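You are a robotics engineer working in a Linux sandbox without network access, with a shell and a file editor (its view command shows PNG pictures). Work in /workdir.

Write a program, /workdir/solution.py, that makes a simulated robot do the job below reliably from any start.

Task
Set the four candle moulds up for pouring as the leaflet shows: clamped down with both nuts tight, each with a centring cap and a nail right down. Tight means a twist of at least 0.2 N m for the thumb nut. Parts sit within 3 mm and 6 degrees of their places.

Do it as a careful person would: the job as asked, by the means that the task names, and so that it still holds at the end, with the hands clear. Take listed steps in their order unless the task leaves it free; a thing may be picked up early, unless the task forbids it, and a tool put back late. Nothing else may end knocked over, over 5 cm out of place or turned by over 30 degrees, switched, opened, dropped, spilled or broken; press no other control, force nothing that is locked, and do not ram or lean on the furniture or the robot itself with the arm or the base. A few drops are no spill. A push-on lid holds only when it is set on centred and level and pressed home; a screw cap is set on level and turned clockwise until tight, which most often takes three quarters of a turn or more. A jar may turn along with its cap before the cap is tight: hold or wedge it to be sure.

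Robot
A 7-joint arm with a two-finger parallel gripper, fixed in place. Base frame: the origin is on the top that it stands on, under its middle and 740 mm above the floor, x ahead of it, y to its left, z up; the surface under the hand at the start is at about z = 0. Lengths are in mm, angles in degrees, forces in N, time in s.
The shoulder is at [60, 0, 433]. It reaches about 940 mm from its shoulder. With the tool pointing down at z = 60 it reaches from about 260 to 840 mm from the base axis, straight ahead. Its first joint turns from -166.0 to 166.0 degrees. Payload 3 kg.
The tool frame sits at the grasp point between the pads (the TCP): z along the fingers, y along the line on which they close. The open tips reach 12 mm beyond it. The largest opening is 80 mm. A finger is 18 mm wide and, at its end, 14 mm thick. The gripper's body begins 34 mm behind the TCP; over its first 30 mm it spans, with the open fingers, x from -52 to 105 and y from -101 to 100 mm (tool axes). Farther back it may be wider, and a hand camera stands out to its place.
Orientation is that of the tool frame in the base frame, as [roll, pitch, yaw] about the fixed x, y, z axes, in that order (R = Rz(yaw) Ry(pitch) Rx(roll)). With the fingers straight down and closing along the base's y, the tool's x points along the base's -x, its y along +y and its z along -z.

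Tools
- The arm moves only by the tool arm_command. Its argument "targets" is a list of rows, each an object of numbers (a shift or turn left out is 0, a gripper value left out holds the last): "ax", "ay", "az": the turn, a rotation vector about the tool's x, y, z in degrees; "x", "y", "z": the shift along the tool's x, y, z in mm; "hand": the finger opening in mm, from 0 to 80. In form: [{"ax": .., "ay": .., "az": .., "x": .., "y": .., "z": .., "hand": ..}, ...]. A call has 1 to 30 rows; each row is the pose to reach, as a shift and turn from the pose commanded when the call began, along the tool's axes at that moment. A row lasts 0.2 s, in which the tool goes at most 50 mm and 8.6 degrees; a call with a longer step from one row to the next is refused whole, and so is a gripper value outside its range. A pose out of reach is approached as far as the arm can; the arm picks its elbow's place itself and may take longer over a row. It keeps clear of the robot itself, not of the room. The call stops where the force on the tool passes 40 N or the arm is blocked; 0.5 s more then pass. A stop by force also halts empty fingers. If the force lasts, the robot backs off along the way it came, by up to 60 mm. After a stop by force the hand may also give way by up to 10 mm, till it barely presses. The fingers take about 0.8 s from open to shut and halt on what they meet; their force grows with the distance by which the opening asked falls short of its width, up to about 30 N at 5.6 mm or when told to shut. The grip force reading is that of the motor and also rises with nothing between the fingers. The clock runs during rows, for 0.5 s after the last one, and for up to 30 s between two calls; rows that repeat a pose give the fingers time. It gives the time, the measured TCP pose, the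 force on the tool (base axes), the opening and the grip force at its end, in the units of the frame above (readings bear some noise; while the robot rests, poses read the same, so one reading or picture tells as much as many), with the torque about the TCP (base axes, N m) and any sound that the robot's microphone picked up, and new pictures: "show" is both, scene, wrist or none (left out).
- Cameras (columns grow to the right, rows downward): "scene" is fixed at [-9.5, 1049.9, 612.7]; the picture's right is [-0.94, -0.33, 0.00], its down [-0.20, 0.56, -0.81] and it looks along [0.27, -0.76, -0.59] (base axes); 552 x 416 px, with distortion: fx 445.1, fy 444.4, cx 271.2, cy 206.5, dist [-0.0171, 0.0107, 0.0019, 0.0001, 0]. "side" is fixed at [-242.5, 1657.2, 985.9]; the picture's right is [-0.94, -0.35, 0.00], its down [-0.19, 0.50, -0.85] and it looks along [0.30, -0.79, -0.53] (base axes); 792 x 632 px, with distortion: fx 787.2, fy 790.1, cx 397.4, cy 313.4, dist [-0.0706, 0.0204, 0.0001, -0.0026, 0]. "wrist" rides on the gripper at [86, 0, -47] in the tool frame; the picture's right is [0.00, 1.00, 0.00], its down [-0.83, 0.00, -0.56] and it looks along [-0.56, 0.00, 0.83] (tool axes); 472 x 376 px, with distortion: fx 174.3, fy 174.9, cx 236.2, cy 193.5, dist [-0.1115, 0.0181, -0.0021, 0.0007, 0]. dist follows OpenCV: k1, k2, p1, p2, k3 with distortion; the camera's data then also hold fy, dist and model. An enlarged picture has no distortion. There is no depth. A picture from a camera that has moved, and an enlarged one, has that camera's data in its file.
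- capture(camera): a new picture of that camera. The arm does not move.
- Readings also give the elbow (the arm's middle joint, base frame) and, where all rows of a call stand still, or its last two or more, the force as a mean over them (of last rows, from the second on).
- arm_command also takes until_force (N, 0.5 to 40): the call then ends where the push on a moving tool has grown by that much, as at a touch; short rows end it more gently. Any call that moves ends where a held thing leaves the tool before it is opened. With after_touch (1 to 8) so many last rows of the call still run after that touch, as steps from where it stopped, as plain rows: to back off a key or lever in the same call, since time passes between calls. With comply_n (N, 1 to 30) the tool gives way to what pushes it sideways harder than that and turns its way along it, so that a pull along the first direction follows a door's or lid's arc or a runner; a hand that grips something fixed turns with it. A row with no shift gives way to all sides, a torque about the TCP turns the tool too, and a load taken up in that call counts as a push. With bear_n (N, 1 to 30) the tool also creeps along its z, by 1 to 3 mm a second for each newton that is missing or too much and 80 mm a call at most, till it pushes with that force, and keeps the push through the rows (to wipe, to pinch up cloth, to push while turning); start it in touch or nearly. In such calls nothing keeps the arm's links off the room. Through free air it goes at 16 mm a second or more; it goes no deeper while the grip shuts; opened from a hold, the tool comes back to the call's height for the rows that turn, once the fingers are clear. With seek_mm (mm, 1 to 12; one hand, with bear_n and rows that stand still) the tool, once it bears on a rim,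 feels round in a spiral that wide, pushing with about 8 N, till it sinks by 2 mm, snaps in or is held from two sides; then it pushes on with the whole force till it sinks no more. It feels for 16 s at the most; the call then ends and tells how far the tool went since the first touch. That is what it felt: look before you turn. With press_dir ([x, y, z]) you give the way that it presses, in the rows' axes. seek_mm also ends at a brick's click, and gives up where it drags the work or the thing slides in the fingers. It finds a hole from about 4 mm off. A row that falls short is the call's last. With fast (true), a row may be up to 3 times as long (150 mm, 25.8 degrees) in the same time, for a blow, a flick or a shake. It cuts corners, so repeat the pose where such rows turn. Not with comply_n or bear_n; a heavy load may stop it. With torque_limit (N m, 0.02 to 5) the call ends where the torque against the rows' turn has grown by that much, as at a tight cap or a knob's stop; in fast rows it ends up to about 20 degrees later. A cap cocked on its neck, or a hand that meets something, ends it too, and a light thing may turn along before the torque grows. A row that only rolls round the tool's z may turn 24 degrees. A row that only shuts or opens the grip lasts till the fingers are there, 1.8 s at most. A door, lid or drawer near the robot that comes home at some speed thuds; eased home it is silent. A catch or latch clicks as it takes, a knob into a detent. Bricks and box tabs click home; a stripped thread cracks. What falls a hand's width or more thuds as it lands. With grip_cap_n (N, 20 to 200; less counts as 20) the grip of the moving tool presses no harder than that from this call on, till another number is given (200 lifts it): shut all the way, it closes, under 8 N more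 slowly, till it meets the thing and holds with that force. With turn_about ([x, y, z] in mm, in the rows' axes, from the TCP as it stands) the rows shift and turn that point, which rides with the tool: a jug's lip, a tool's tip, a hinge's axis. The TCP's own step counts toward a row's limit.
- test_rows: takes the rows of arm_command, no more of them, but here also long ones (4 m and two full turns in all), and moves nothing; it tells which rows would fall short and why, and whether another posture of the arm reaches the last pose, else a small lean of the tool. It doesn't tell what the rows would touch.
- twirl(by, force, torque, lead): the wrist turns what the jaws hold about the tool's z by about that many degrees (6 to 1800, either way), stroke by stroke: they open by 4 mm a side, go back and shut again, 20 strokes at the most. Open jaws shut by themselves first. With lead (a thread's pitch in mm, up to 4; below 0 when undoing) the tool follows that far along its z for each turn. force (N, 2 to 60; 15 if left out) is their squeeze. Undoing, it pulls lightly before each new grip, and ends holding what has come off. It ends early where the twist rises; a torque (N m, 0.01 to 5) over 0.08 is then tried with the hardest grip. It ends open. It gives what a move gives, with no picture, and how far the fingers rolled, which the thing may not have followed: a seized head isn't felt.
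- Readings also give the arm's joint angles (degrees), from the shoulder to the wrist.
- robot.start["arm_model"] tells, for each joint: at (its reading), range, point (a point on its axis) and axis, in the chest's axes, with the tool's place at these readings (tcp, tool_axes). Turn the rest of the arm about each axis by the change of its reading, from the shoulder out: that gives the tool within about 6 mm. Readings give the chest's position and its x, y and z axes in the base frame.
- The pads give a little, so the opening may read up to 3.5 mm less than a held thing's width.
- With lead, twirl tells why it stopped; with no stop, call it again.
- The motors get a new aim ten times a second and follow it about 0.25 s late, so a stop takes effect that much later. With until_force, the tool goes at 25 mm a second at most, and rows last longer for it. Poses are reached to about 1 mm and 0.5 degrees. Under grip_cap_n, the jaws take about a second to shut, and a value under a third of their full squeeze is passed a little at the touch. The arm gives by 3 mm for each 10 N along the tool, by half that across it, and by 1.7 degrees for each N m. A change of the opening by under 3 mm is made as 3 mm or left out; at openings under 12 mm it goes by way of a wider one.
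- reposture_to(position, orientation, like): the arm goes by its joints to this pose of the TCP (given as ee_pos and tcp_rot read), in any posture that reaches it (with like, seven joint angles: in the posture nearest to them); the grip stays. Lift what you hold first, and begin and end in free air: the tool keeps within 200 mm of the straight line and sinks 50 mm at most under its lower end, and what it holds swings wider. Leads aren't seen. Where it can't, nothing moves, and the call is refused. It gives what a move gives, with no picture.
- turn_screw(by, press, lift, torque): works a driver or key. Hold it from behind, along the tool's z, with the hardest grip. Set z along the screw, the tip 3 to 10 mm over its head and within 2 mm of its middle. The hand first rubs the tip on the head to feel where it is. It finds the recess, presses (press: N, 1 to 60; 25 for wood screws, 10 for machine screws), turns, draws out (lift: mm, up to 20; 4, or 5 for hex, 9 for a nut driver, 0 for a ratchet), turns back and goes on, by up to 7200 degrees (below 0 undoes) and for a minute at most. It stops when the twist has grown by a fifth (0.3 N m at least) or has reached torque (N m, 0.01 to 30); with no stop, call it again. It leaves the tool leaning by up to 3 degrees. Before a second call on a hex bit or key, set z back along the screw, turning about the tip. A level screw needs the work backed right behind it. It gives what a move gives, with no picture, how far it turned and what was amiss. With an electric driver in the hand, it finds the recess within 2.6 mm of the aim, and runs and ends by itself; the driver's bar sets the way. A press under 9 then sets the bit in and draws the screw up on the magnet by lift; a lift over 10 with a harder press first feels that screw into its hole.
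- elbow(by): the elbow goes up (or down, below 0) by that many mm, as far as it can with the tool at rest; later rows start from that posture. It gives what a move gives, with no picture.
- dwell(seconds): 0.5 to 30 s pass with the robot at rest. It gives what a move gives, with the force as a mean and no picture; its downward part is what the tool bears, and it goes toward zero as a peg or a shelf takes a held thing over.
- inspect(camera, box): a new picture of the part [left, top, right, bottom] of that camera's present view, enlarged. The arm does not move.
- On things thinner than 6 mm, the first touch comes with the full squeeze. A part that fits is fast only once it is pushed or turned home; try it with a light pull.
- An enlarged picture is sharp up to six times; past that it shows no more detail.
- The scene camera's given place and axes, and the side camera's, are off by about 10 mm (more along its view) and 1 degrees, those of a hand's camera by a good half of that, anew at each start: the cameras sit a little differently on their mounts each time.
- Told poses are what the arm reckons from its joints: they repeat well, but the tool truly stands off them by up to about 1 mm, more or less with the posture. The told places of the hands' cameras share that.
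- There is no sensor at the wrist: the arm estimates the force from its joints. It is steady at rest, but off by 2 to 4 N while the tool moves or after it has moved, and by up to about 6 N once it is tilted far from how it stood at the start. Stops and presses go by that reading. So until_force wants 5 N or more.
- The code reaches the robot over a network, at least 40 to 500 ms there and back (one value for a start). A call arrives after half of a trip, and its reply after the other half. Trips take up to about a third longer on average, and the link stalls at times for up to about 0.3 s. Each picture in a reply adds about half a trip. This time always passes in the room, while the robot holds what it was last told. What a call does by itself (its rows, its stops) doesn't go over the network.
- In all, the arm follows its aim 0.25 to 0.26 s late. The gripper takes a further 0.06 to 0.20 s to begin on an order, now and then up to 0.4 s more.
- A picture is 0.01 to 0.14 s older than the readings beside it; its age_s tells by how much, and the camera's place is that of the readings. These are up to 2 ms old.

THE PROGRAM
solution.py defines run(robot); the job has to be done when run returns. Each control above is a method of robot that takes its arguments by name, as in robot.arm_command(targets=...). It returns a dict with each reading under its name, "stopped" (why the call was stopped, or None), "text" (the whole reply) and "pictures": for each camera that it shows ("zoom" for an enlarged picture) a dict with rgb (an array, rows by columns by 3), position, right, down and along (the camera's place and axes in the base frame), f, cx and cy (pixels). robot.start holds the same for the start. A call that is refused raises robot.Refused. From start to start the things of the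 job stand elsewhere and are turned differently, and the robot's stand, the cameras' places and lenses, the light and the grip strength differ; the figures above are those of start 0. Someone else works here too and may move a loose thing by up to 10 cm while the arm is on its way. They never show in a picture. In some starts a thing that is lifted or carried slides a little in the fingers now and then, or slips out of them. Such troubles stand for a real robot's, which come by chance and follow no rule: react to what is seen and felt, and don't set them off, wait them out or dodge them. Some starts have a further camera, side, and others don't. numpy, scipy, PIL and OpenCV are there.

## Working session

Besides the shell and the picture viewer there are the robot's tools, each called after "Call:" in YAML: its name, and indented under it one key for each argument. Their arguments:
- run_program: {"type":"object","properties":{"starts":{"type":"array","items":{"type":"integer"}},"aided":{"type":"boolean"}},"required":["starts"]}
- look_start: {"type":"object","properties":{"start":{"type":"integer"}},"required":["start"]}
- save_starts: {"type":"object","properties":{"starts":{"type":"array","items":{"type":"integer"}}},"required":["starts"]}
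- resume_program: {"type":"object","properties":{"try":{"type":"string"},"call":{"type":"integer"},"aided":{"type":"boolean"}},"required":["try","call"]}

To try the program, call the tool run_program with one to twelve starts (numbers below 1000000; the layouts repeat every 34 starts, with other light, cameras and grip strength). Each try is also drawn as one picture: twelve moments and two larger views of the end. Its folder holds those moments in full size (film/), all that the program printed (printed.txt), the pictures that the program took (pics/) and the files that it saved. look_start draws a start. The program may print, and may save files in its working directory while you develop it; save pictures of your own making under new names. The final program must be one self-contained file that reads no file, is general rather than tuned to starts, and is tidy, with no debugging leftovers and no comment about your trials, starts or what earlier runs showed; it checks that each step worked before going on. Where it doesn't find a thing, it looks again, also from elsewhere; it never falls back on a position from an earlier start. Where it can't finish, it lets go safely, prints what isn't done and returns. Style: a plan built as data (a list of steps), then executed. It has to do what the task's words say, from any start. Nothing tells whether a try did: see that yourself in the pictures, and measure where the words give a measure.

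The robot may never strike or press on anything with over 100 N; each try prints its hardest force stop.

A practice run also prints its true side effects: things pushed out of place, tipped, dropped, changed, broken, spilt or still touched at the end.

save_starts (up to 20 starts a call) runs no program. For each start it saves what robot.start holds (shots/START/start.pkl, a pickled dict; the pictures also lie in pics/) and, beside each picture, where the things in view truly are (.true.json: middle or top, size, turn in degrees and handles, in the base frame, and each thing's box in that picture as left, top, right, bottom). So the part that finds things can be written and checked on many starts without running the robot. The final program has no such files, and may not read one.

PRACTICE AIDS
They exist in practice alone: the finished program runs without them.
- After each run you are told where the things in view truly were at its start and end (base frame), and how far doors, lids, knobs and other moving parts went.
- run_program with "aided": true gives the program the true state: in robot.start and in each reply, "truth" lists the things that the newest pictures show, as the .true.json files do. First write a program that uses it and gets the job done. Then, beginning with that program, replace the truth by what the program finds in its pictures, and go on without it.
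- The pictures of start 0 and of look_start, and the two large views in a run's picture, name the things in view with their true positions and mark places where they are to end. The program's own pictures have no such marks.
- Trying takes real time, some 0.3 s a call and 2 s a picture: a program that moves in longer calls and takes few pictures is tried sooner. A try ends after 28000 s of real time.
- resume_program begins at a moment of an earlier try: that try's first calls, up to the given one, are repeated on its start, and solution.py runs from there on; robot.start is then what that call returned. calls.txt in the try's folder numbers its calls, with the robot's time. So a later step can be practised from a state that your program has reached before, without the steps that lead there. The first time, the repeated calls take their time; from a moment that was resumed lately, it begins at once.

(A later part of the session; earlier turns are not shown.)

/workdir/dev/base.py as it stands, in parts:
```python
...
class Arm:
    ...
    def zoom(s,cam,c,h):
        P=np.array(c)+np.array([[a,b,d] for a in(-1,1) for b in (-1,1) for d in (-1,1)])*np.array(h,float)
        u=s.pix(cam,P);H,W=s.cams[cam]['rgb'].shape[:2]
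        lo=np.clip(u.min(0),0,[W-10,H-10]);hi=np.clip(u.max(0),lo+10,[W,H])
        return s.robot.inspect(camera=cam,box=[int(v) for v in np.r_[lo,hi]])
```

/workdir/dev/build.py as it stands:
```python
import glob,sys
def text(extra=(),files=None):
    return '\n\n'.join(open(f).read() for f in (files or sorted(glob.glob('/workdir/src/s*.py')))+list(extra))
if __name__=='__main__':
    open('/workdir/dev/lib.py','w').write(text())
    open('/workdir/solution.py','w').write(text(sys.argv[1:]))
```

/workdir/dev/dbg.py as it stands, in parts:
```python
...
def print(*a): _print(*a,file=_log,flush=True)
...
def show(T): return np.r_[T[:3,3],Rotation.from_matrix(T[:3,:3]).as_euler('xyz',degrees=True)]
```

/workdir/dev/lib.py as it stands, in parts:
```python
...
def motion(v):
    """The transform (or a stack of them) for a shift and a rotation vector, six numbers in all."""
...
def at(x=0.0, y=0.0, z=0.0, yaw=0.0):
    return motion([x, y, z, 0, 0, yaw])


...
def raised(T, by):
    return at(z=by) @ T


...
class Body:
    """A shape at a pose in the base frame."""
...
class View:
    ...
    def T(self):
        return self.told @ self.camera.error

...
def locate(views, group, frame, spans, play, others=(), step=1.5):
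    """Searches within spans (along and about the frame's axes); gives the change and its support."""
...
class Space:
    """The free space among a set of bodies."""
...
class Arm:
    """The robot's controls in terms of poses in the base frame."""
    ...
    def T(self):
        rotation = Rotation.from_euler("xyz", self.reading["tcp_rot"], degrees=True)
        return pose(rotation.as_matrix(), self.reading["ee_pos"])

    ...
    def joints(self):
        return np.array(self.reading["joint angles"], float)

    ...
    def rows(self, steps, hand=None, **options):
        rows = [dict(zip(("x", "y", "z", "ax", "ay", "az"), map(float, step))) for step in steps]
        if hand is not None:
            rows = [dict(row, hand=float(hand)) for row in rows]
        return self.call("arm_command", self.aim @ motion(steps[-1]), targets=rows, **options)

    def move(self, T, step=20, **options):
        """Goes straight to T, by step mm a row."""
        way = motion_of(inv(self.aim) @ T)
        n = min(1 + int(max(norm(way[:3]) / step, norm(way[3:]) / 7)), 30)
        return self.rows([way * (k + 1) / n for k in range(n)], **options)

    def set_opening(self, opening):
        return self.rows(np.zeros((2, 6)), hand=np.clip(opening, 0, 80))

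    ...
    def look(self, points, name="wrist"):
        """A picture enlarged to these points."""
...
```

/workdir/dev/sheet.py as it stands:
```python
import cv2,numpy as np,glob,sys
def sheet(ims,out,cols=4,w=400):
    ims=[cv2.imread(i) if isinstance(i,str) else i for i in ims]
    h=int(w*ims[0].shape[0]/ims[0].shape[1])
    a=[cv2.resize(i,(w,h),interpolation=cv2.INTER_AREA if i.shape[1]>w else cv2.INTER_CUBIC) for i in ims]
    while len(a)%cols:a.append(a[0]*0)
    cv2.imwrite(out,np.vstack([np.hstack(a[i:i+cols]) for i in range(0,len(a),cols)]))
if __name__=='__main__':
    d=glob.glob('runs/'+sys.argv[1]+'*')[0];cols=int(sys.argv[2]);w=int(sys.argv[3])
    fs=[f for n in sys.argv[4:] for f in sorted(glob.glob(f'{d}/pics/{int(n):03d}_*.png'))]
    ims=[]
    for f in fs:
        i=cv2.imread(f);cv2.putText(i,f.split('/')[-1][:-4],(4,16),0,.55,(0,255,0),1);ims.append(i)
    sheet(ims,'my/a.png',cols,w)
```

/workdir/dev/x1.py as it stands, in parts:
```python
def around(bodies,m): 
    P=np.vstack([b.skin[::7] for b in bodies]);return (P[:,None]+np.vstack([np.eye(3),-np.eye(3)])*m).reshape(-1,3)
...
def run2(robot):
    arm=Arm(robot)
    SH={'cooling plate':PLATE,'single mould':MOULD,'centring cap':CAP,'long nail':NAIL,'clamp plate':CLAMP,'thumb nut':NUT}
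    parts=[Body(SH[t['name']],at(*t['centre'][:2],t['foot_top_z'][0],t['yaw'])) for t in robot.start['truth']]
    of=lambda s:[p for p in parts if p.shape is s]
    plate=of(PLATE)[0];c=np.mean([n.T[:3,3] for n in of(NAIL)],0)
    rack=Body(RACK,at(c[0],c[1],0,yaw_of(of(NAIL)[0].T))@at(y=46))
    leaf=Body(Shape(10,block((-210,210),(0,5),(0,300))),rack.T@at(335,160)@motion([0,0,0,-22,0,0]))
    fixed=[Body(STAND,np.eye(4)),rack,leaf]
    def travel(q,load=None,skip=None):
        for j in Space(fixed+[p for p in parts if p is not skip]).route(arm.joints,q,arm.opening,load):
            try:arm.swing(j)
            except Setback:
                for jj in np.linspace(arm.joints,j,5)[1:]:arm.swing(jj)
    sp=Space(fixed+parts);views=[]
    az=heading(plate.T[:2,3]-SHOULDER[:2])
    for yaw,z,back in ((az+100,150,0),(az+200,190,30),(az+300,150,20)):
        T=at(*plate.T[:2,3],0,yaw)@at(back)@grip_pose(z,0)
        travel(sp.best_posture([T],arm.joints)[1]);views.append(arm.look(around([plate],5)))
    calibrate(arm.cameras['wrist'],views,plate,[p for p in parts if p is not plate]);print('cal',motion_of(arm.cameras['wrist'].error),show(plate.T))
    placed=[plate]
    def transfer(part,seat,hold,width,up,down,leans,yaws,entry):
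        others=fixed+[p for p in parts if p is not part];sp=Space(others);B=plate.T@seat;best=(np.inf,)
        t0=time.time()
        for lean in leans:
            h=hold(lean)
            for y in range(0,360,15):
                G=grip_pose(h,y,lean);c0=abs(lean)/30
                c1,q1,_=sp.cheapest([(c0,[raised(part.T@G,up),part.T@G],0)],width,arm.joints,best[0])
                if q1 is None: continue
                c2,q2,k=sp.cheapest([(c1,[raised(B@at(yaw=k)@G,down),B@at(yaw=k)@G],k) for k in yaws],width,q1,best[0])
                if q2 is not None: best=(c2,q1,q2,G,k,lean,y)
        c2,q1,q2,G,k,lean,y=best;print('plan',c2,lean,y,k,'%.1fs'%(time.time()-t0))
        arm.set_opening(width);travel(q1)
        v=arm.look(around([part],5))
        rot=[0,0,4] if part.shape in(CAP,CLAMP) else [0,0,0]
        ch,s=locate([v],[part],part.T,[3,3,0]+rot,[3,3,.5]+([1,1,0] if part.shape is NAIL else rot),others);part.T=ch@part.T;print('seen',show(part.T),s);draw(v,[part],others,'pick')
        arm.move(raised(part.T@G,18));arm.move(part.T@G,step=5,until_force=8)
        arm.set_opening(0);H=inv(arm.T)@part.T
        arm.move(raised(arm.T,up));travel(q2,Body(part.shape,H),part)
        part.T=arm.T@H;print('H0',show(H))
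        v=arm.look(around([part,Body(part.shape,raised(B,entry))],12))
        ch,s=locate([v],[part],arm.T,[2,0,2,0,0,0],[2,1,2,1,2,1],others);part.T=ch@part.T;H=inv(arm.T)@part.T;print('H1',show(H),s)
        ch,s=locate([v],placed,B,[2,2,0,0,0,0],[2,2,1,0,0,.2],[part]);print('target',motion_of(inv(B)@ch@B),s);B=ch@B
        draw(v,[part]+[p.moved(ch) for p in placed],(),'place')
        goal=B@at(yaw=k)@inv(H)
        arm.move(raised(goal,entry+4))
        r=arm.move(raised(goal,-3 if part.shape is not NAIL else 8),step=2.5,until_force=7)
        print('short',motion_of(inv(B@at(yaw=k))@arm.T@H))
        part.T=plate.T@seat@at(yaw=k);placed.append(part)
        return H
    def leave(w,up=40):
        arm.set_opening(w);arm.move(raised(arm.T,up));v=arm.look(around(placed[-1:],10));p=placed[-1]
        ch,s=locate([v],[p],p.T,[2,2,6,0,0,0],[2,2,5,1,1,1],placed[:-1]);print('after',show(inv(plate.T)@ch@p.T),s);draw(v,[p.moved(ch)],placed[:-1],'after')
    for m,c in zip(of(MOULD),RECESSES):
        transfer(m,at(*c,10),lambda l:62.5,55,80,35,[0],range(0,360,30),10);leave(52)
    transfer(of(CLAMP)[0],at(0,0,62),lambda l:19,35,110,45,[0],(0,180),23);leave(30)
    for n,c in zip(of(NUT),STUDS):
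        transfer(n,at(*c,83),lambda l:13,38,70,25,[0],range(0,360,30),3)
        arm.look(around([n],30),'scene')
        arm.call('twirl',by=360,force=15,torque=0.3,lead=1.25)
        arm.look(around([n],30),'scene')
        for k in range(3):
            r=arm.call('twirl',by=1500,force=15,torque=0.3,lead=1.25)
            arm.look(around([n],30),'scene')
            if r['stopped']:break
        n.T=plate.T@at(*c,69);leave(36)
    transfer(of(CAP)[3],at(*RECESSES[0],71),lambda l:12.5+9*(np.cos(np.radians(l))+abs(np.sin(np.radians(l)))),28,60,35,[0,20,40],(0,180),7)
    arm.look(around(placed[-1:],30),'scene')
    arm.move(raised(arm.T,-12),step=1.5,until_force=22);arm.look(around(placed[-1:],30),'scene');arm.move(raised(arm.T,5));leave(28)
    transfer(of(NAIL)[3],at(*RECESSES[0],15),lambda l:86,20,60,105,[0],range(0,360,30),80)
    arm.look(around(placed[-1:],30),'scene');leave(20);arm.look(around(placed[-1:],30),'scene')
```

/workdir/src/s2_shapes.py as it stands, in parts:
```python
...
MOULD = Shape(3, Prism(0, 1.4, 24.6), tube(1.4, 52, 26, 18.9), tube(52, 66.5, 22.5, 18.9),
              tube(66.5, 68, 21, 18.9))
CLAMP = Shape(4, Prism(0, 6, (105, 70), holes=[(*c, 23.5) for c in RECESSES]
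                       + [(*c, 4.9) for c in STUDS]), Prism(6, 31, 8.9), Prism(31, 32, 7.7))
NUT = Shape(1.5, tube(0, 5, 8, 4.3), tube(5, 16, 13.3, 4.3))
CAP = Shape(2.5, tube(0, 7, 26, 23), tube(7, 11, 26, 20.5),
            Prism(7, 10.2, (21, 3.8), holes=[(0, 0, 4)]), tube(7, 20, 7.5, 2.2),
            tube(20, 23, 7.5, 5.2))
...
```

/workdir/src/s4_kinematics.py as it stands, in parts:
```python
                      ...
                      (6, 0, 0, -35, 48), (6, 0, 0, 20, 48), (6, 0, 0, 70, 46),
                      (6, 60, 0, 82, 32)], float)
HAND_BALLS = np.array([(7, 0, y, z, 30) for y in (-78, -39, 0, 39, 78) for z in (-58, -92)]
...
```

```bash
cd /workdir && grep "^#\(17\|110\) " runs/006_start0/log.txt | cut -c100-700; python3 dev/sheet.py 006 4 450 103 105 109 111; python3 -c "
import sys;sys.path.append('dev')
from sheet import *
fs=sorted(glob.glob('runs/006_start0/d*.jpg'))
sheet([fs[i] for i in (10,13,16,17)],'my/b.png',4,450)
cv2.imwrite('my/a.png',np.vstack([cv2.imread('my/a.png'),cv2.imread('my/b.png')]))"
```

```text
[-0.1, 0.1, 2.6] F [-0.5, 0.9, 1.2] w 44.5 29.7   stopped in row 7: the force on the tool changed by as much as was asked; the commanded pose now lies on the row's line, as far along as the tool got ["stopped in row 7: the force on the tool changed by as much as was asked; the commanded pose now lies on the row's line, as far along as the tool got"]
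 [1.0, 1.2, 0.1] w 38.4 0.0  [-0.14, 0.32, 0.0] the twist at the wrist rose to the torque asked for ['fingers rolled: 448.0', 'strokes: 6', 'stopped: the twist at the wrist rose to the torque asked for']Traceback (most recent call last):
  File "/workdir/dev/sheet.py", line 14, in <module>
    sheet(ims,'my/a.png',cols,w)
    ~~~~~^^^^^^^^^^^^^^^^^^^^^^^
  File "/workdir/dev/sheet.py", line 4, in sheet
    h=int(w*ims[0].shape[0]/ims[0].shape[1])
            ~~~^^^
IndexError: list index out of range
Traceback (most recent call last):
  File "<string>", line 6, in <module>
    cv2.imwrite('my/a.png',np.vstack([cv2.imread('my/a.png'),cv2.imread('my/b.png')]))
                           ~~~~~~~~~^^^^^^^^^^^^^^^^^^^^^^^^^^^^^^^^^^^^^^^^^^^^^^^^^
ValueError: all the input array dimensions except for the concatenation axis must match exactly, but along dimension 1, the array at index 0 has size 1500 and the array at index 1 has size 1800
```

View /workdir/my/a.png

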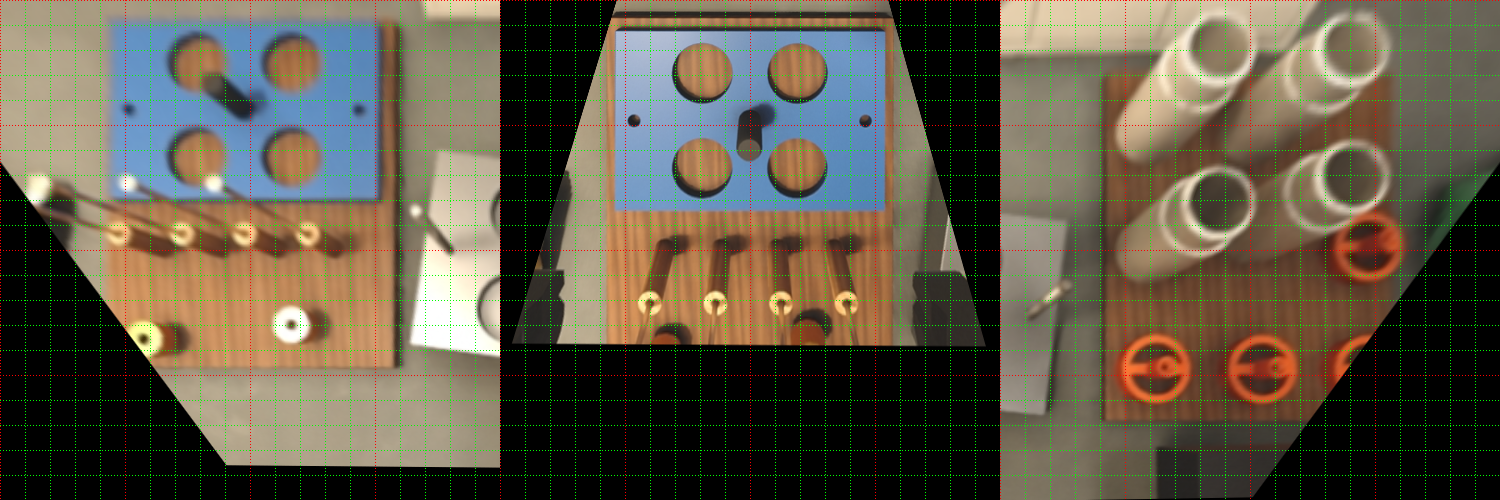

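```bash
cd /workdir && python3 -c "
import sys;sys.path.append('dev')
from sheet import *
ps=[f for f in sorted(glob.glob('runs/006_start0/pics/*zoom.png')) if cv2.imread(f).shape[1]==552];print(ps)
fs=sorted(glob.glob('runs/006_start0/d*.jpg'))
sheet([ps[i] for i in (0,1,3,4)]+[fs[i] for i in (10,13,16,17)],'my/a.png',4,450)"
```

```text
['runs/006_start0/pics/125_zoom.png', 'runs/006_start0/pics/128_zoom.png', 'runs/006_start0/pics/131_zoom.png', 'runs/006_start0/pics/134_zoom.png', 'runs/006_start0/pics/137_zoom.png']
```

View /workdir/my/a.png

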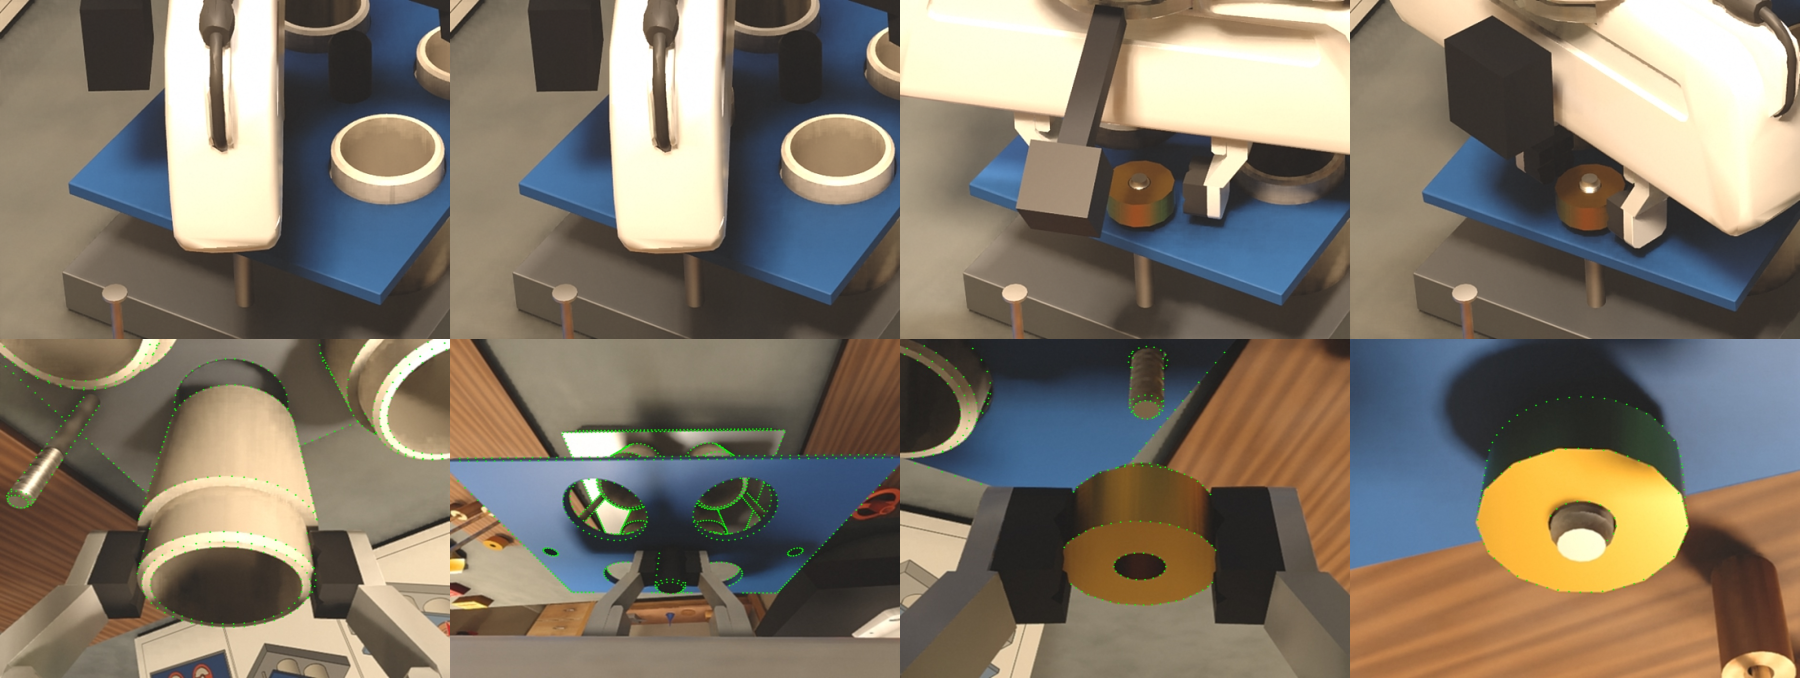

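```bash
cd /workdir && sed -n 120,129p runs/006_start0/calls.txt; sed -i 's/(6, 60, 0, 82, 32)/(6, 0, -60, 80, 32)/' src/s4_kinematics.py; python3 - <<'EOF'
s=open('dev/x1.py').read()
s=s.replace("    arm=Arm(robot)\n","""    st=robot.dwell(seconds=.5);rs=[robot.capture(camera=c) for c in('wrist','scene')]
    robot.start=dict(st,pictures={**rs[0]['pictures'],**rs[1]['pictures']},truth=rs[1]['truth'])
    arm=Arm(robot);arm.cameras['wrist'].error=motion([4.1,-.05,-.31,.04,-.48,.24])
    print(robot.start['truth'])
""")
a=s.index("    sp=Space(fixed+parts);views");b=s.index("    def transfer")
s=s[:a]+"    plate.T=at(257,367.95,0,-98.15);placed=[plate]+of(MOULD)+of(CLAMP);of(CLAMP)[0].T=plate.T@at(-.3,0,62)\n    parts[:]=[p for p in parts if p.shape is not NUT]+[Body(NUT,plate.T@at(-90,0,80)),Body(NUT,at(212,575,9))];placed.append(parts[-2])\n"+s[b:]
a=s.index("    for m,c in zip(of(MOULD)");b=s.index("    transfer(of(CAP)[3]")
s=s[:a]+'''    def roll(by,dz=0,step=22,**k):
        n=int(abs(by)/step)+1;r=arm.rows([[0,0,dz*(i+1)/n,0,0,by*(i+1)/n] for i in range(n)],**k);print('   q',arm.joints,r['torque']);return r
    def height(n):
        v=arm.look(around([n],6));ch,s=locate([v],[n],n.T,[0,0,4,0,0,0],[.3,.5,5,1,1,0],[p for p in placed if p is not n]);n.T=ch@n.T;z=show(inv(plate.T)@n.T);print('nut',z,s);return z[2]
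    def rundown(n):
        arm.set_opening(36);height(n);arm.move(raised(arm.T,n.T[2,3]+17-arm.T[2,3]))
        roll(-135-arm.joints[6]);z=height(n)
        for k in range(20):
            if z<68.9:break
            arm.move(raised(arm.aim,n.T[2,3]+17-arm.aim[2,3]))
            arm.set_opening(0);roll(180,.8,torque_limit=.5);arm.set_opening(36);roll(-180);z=height(n)
    n1,n2=of(NUT)
    arm.move(raised(arm.T,-10),step=1.5,until_force=6)
    rundown(n1);arm.move(raised(arm.T,40));qa=arm.joints
    transfer(n2,at(90,0,78),lambda l:13,38,70,30,[0,-20],range(0,360,30),8)
    rundown(n2);arm.set_opening(0)
    for k in range(9):roll(20,.1,step=10)
    arm.set_opening(36);roll(-180);height(n2);arm.move(raised(arm.T,40))
    travel(qa);arm.move(raised(arm.aim,-40))
    for j in range(3):
        arm.set_opening(0)
        for k in range(9):roll(20,.1,step=10)
        arm.set_opening(36);roll(-180);height(n1)
    arm.move(raised(arm.T,40))
'''+s[b:]
s=s.replace("of(CAP)[3]","min(of(CAP),key=lambda c:-c.T[1,3])")
open('dev/x2.py','w').write(s)
EOF
python3 dev/build.py dev/dbg.py dev/x2.py
```

```text
(no output)
```

Call:
resume_program:
  try: "006_start0"
  call: 124
  aided: true

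```text
refused: call: 1 to 113 in that try
```

```bash
cd /workdir && ls && wc -l src/*.py dev/*.py && cat src/s0_head.py src/s1_geometry.py src/s2_shapes.py
```

```text
dev
my
pics
runs
shots
solution.py
src
start0
    19 src/s0_head.py
   204 src/s1_geometry.py
    46 src/s2_shapes.py
   211 src/s3_vision.py
   105 src/s4_kinematics.py
   122 src/s5_planning.py
    68 src/s6_arm.py
    42 dev/base.py
     6 dev/build.py
    28 dev/dbg.py
    24 dev/kin0.py
   787 dev/lib.py
    10 dev/m1.py
    51 dev/m2.py
    38 dev/m3.py
    11 dev/m4.py
    14 dev/sheet.py
   112 dev/vis0.py
    78 dev/x1.py
    87 dev/x2.py
  2063 total
"""Sets four candle moulds up for pouring, in the order that the leaflet shows.

The parts are found by fitting their edges to the wrist camera's pictures. Each is gripped in a way
that the arm can reach and that clears the things around, measured again in the hand, lowered by
touch and checked. Lengths are in mm, angles in degrees, forces in N.
"""
import itertools
from functools import cached_property

import cv2
import numpy as np
from numpy.linalg import inv, norm
from scipy.optimize import least_squares
from scipy.spatial import cKDTree
from scipy.spatial.transform import Rotation


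class Setback(Exception):
    """An attempt failed in a way that a fresh look and another try may mend."""
# ---------------------------------------------------------------------------------------- geometry

UP = np.array([0.0, 0.0, 1.0])


def pose(rotation, position):
    T = np.eye(4)
    T[:3, :3], T[:3, 3] = rotation, position
    return T


def motion(v):
    """The transform (or a stack of them) for a shift and a rotation vector, six numbers in all."""
    v = np.asarray(v, float)
    T = np.tile(np.eye(4), v.shape[:-1] + (1, 1))
    T[..., :3, :3] = Rotation.from_rotvec(v[..., 3:], degrees=True).as_matrix()
    T[..., :3, 3] = v[..., :3]
    return T


def motion_of(T):
    return np.r_[T[:3, 3], Rotation.from_matrix(T[:3, :3]).as_rotvec(degrees=True)]


def at(x=0.0, y=0.0, z=0.0, yaw=0.0):
    return motion([x, y, z, 0, 0, yaw])


def pitched(angle):
    return motion([0, 0, 0, 0, angle, 0])


def raised(T, by):
    return at(z=by) @ T


def apply(T, points):
    return np.asarray(points, float) @ T[:3, :3].T + T[:3, 3]


def unit(v):
    return v / np.maximum(norm(v, axis=-1, keepdims=True), 1e-12)


def wrapped(angle, period=360):
    return (angle + period / 2) % period - period / 2


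def heading(v):
    return np.degrees(np.arctan2(v[1], v[0]))


def yaw_of(T):
    return heading(T[:3, 0])


def tilt_of(T):
    return np.degrees(np.arccos(np.clip(T[2, 2], -1, 1)))


def grid(*axes):
    return np.stack(np.meshgrid(*axes, indexing="ij"), -1).reshape(-1, len(axes)).astype(float)


def spread(half, step):
    """Evenly spaced values from -half to half, zero among them, at most a step apart."""
    return np.linspace(-half, half, 2 * int(np.ceil(half / step)) + 1)


class Prism:
    """An upright cylinder (size: radius) or block (size: half sides) with holes (x, y, radius)."""

    def __init__(self, z0, z1, size, centre=(0, 0), holes=()):
        self.z0, self.z1, self.size, self.holes = z0, z1, size, list(holes)
        self.centre = np.array(centre, float)
        self.round = np.isscalar(size)

    def distance(self, points):
        x, y, z = points.T
        dx, dy = x - self.centre[0], y - self.centre[1]
        if self.round:
            d = np.hypot(dx, dy) - self.size
        else:
            d = np.maximum(abs(dx) - self.size[0], abs(dy) - self.size[1])
        for hx, hy, radius in self.holes:
            d = np.maximum(d, radius - np.hypot(x - hx, y - hy))
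        return np.maximum(d, np.maximum(self.z0 - z, z - self.z1))

    def crossed(self, points, rays, length):
        """How much material lies on each of these rays."""
        def slab(k, low, high):
            a, b = (low - points[:, k]) / rays[:, k], (high - points[:, k]) / rays[:, k]
            return np.minimum(a, b), np.maximum(a, b)

        def disc(centre, radius):
            q = points[:, :2] - centre
            a, b = (rays[:, :2] ** 2).sum(1), (q * rays[:, :2]).sum(1)
            root = np.sqrt(np.maximum(b * b - a * ((q * q).sum(1) - radius ** 2), 0))
            return (-b - root) / a, (-b + root) / a

        if self.round:
            spans = [disc(self.centre, self.size)]
        else:
            spans = [slab(k, c - h, c + h) for k, (c, h) in enumerate(zip(self.centre, self.size))]
        enter, leave = 0, length
        for a, b in spans + [slab(2, self.z0, self.z1)]:
            enter, leave = np.maximum(enter, a), np.minimum(leave, b)
        inside = np.maximum(leave - enter, 0)
        for x, y, radius in self.holes if inside.any() else ():
            a, b = disc((x, y), radius)
            inside -= np.maximum(np.minimum(leave, b) - np.maximum(enter, a), 0)
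        return inside

    def outline(self, step, least=16):
        """Points and directions along the edges of the cross-section."""
        points, tangents = [], []
        for x, y, radius in self.holes + ([(*self.centre, self.size)] if self.round else []):
            n = max(least, int(2 * np.pi * radius / step))
            a = (np.arange(n) + 0.5) * 2 * np.pi / n
            points.append(np.c_[x + radius * np.cos(a), y + radius * np.sin(a)])
            tangents.append(np.c_[-np.sin(a), np.cos(a)])
        if not self.round:
            corners = self.centre + np.array([[1, 1], [-1, 1], [-1, -1], [1, -1]]) * self.size
            for a, b in zip(corners, np.roll(corners, -1, 0)):
                n = max(2, int(norm(b - a) / step))
                points.append(a + np.outer((np.arange(n) + 0.5) / n, b - a))
                tangents.append(np.tile(unit(b - a), (n, 1)))
        return np.vstack(points), np.vstack(tangents)

    def skin(self, step):
        """Points all over the sides and the top."""
        rim = self.outline(step, least=6)[0]
        levels = np.linspace(self.z0, self.z1, int((self.z1 - self.z0) / (2 * step)) + 2)
        hx, hy = np.broadcast_to(self.size, 2)
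        top = grid(self.centre[0] + spread(hx, 2 * step), self.centre[1] + spread(hy, 2 * step),
                   [self.z1])
        sides = [np.c_[rim, np.full(len(rim), z)] for z in levels]
        return np.vstack(sides + [top[self.distance(top) < 0.01]])


class Shape:
    """A solid made of prisms, with points a step apart along its sharp outer edges."""

    def __init__(self, step, *prisms):
        self.step, self.prisms = step, prisms
        points, tangents = [], []
        for prism in prisms:
            rim, along = prism.outline(step)
            for z in (prism.z0, prism.z1):
                points.append(np.c_[rim, np.full(len(rim), z)])
                tangents.append(np.c_[along, np.zeros(len(rim))])
        points, tangents = np.vstack(points), np.vstack(tangents)
        across = np.cross(tangents, UP)
        filled = sum(self.distance(points + 0.05 * (a * across + b * UP)) < 0
                     for a in (-1, 1) for b in (-1, 1))
        self.points, self.tangents = points[filled == 1], tangents[filled == 1]
        self.skin = np.vstack([prism.skin(max(step, 4)) for prism in prisms])
        self.middle = UP * (self.skin[:, 2].min() + self.skin[:, 2].max()) / 2
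        self.radius = norm(self.skin - self.middle, axis=1).max()

    def distance(self, points):
        return np.min([prism.distance(points) for prism in self.prisms], 0)

    def hides(self, points, eye):
        length = norm(eye - points, axis=1)
        rays = unit(eye - points + 1e-6)
        hidden = norm(np.cross(self.middle - points, rays), axis=1) < self.radius + 1
        if hidden.any():
            near = points[hidden], rays[hidden], length[hidden]
            hidden[hidden] = sum(prism.crossed(*near) for prism in self.prisms) > 0.2
        return hidden

    def edges(self, eye):
        """The sharp edges, and the outlines that the round sides have from this eye."""
        points, tangents = [self.points], [self.tangents]
        for prism in self.prisms:
            to_eye = eye[:2] - prism.centre
            n = int((prism.z1 - prism.z0) / self.step)
            if prism.round and n and norm(to_eye) > 1.1 * prism.size:
                levels = prism.z0 + (np.arange(n) + 0.5) / n * (prism.z1 - prism.z0)
                for side in (-1, 1):
                    a = np.radians(heading(to_eye)) + side * np.arccos(prism.size / norm(to_eye))
                    foot = prism.centre + prism.size * np.array([np.cos(a), np.sin(a)])
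                    points.append(np.c_[np.tile(foot, (n, 1)), levels])
                    tangents.append(np.tile(UP, (n, 1)))
        return np.vstack(points), np.vstack(tangents)


class Body:
    """A shape at a pose in the base frame."""

    def __init__(self, shape, T):
        self.shape, self.T = shape, T

    @property
    def middle(self):
        return apply(self.T, self.shape.middle)

    @property
    def skin(self):
        return apply(self.T, self.shape.skin)

    def moved(self, change):
        return Body(self.shape, change @ self.T)
# ------------------------------------------------------------------------------- the things' shapes

RECESSES = [(x, y) for x in (-37, 37) for y in (-37, 37)]
STUDS = [(-90, 0), (90, 0)]
SLEEVES = [(x, -46) for x in (-67.5, -22.5, 22.5, 67.5)]
BOARD_TOP = 9


def tube(z0, z1, radius, bore, centre=(0, 0)):
    return Prism(z0, z1, radius, centre, [(*centre, bore)])


def block(xs, ys, zs):
    return Prism(*zs, (np.ptp(xs) / 2, np.ptp(ys) / 2), (np.mean(xs), np.mean(ys)))


PLATE = Shape(4, Prism(0, 10, (110, 75)),
              Prism(10, 21, (110, 75), holes=[(*c, 26.75) for c in RECESSES]),
              *[Prism(21, 85, 3.8, c) for c in STUDS], *[Prism(85, 86, 3, c) for c in STUDS])
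MOULD = Shape(3, Prism(0, 1.4, 24.6), tube(1.4, 52, 26, 18.9), tube(52, 66.5, 22.5, 18.9),
              tube(66.5, 68, 21, 18.9))
CLAMP = Shape(4, Prism(0, 6, (105, 70), holes=[(*c, 23.5) for c in RECESSES]
                       + [(*c, 4.9) for c in STUDS]), Prism(6, 31, 8.9), Prism(31, 32, 7.7))
NUT = Shape(1.5, tube(0, 5, 8, 4.3), tube(5, 16, 13.3, 4.3))
CAP = Shape(2.5, tube(0, 7, 26, 23), tube(7, 11, 26, 20.5),
            Prism(7, 10.2, (21, 3.8), holes=[(0, 0, 4)]), tube(7, 20, 7.5, 2.2),
            tube(20, 23, 7.5, 5.2))
NAIL = Shape(3, Prism(0, 98.5, 1.95), Prism(98.5, 100, 4.3))
BOARD = Shape(6, Prism(0, BOARD_TOP, (115, 140)))
RACK = Shape(4, *BOARD.prisms, *[tube(BOARD_TOP, 39, 9, 2.6, c) for c in SLEEVES])
STAND = Shape(6, block((-200, 148), (-136, 214), (64, 100)))


def gripper(opening):
    """The fingers and the hand's body in the tool frame."""
    inner = opening / 2
    fingers = [block((-half, half), (side * (inner + a), side * (inner + b)), zs)
               for side in (-1, 1) for half, a, b, zs in
               ((9, 0, 14.5, (-6, 12)), (10.5, 5, 22, (-16, -6)), (10.5, 5, 26.5, (-34, -16)))]
    return fingers + [block((-20, 20), (-101, 101), (-50, -34)),
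                      block((-25, 25), (-102, 102), (-75, -50)),
                      block((-32, 32), (-104, 104), (-120, -75))]


HAND_FITTINGS = [block((-52, -20), (-21, 21), (-92, -47)), block((78, 108), (-17, 17), (-60, -43)),
                 block((78, 120), (-17, 17), (-88, -55)), block((25, 90), (-8, 8), (-112, -70))]
```

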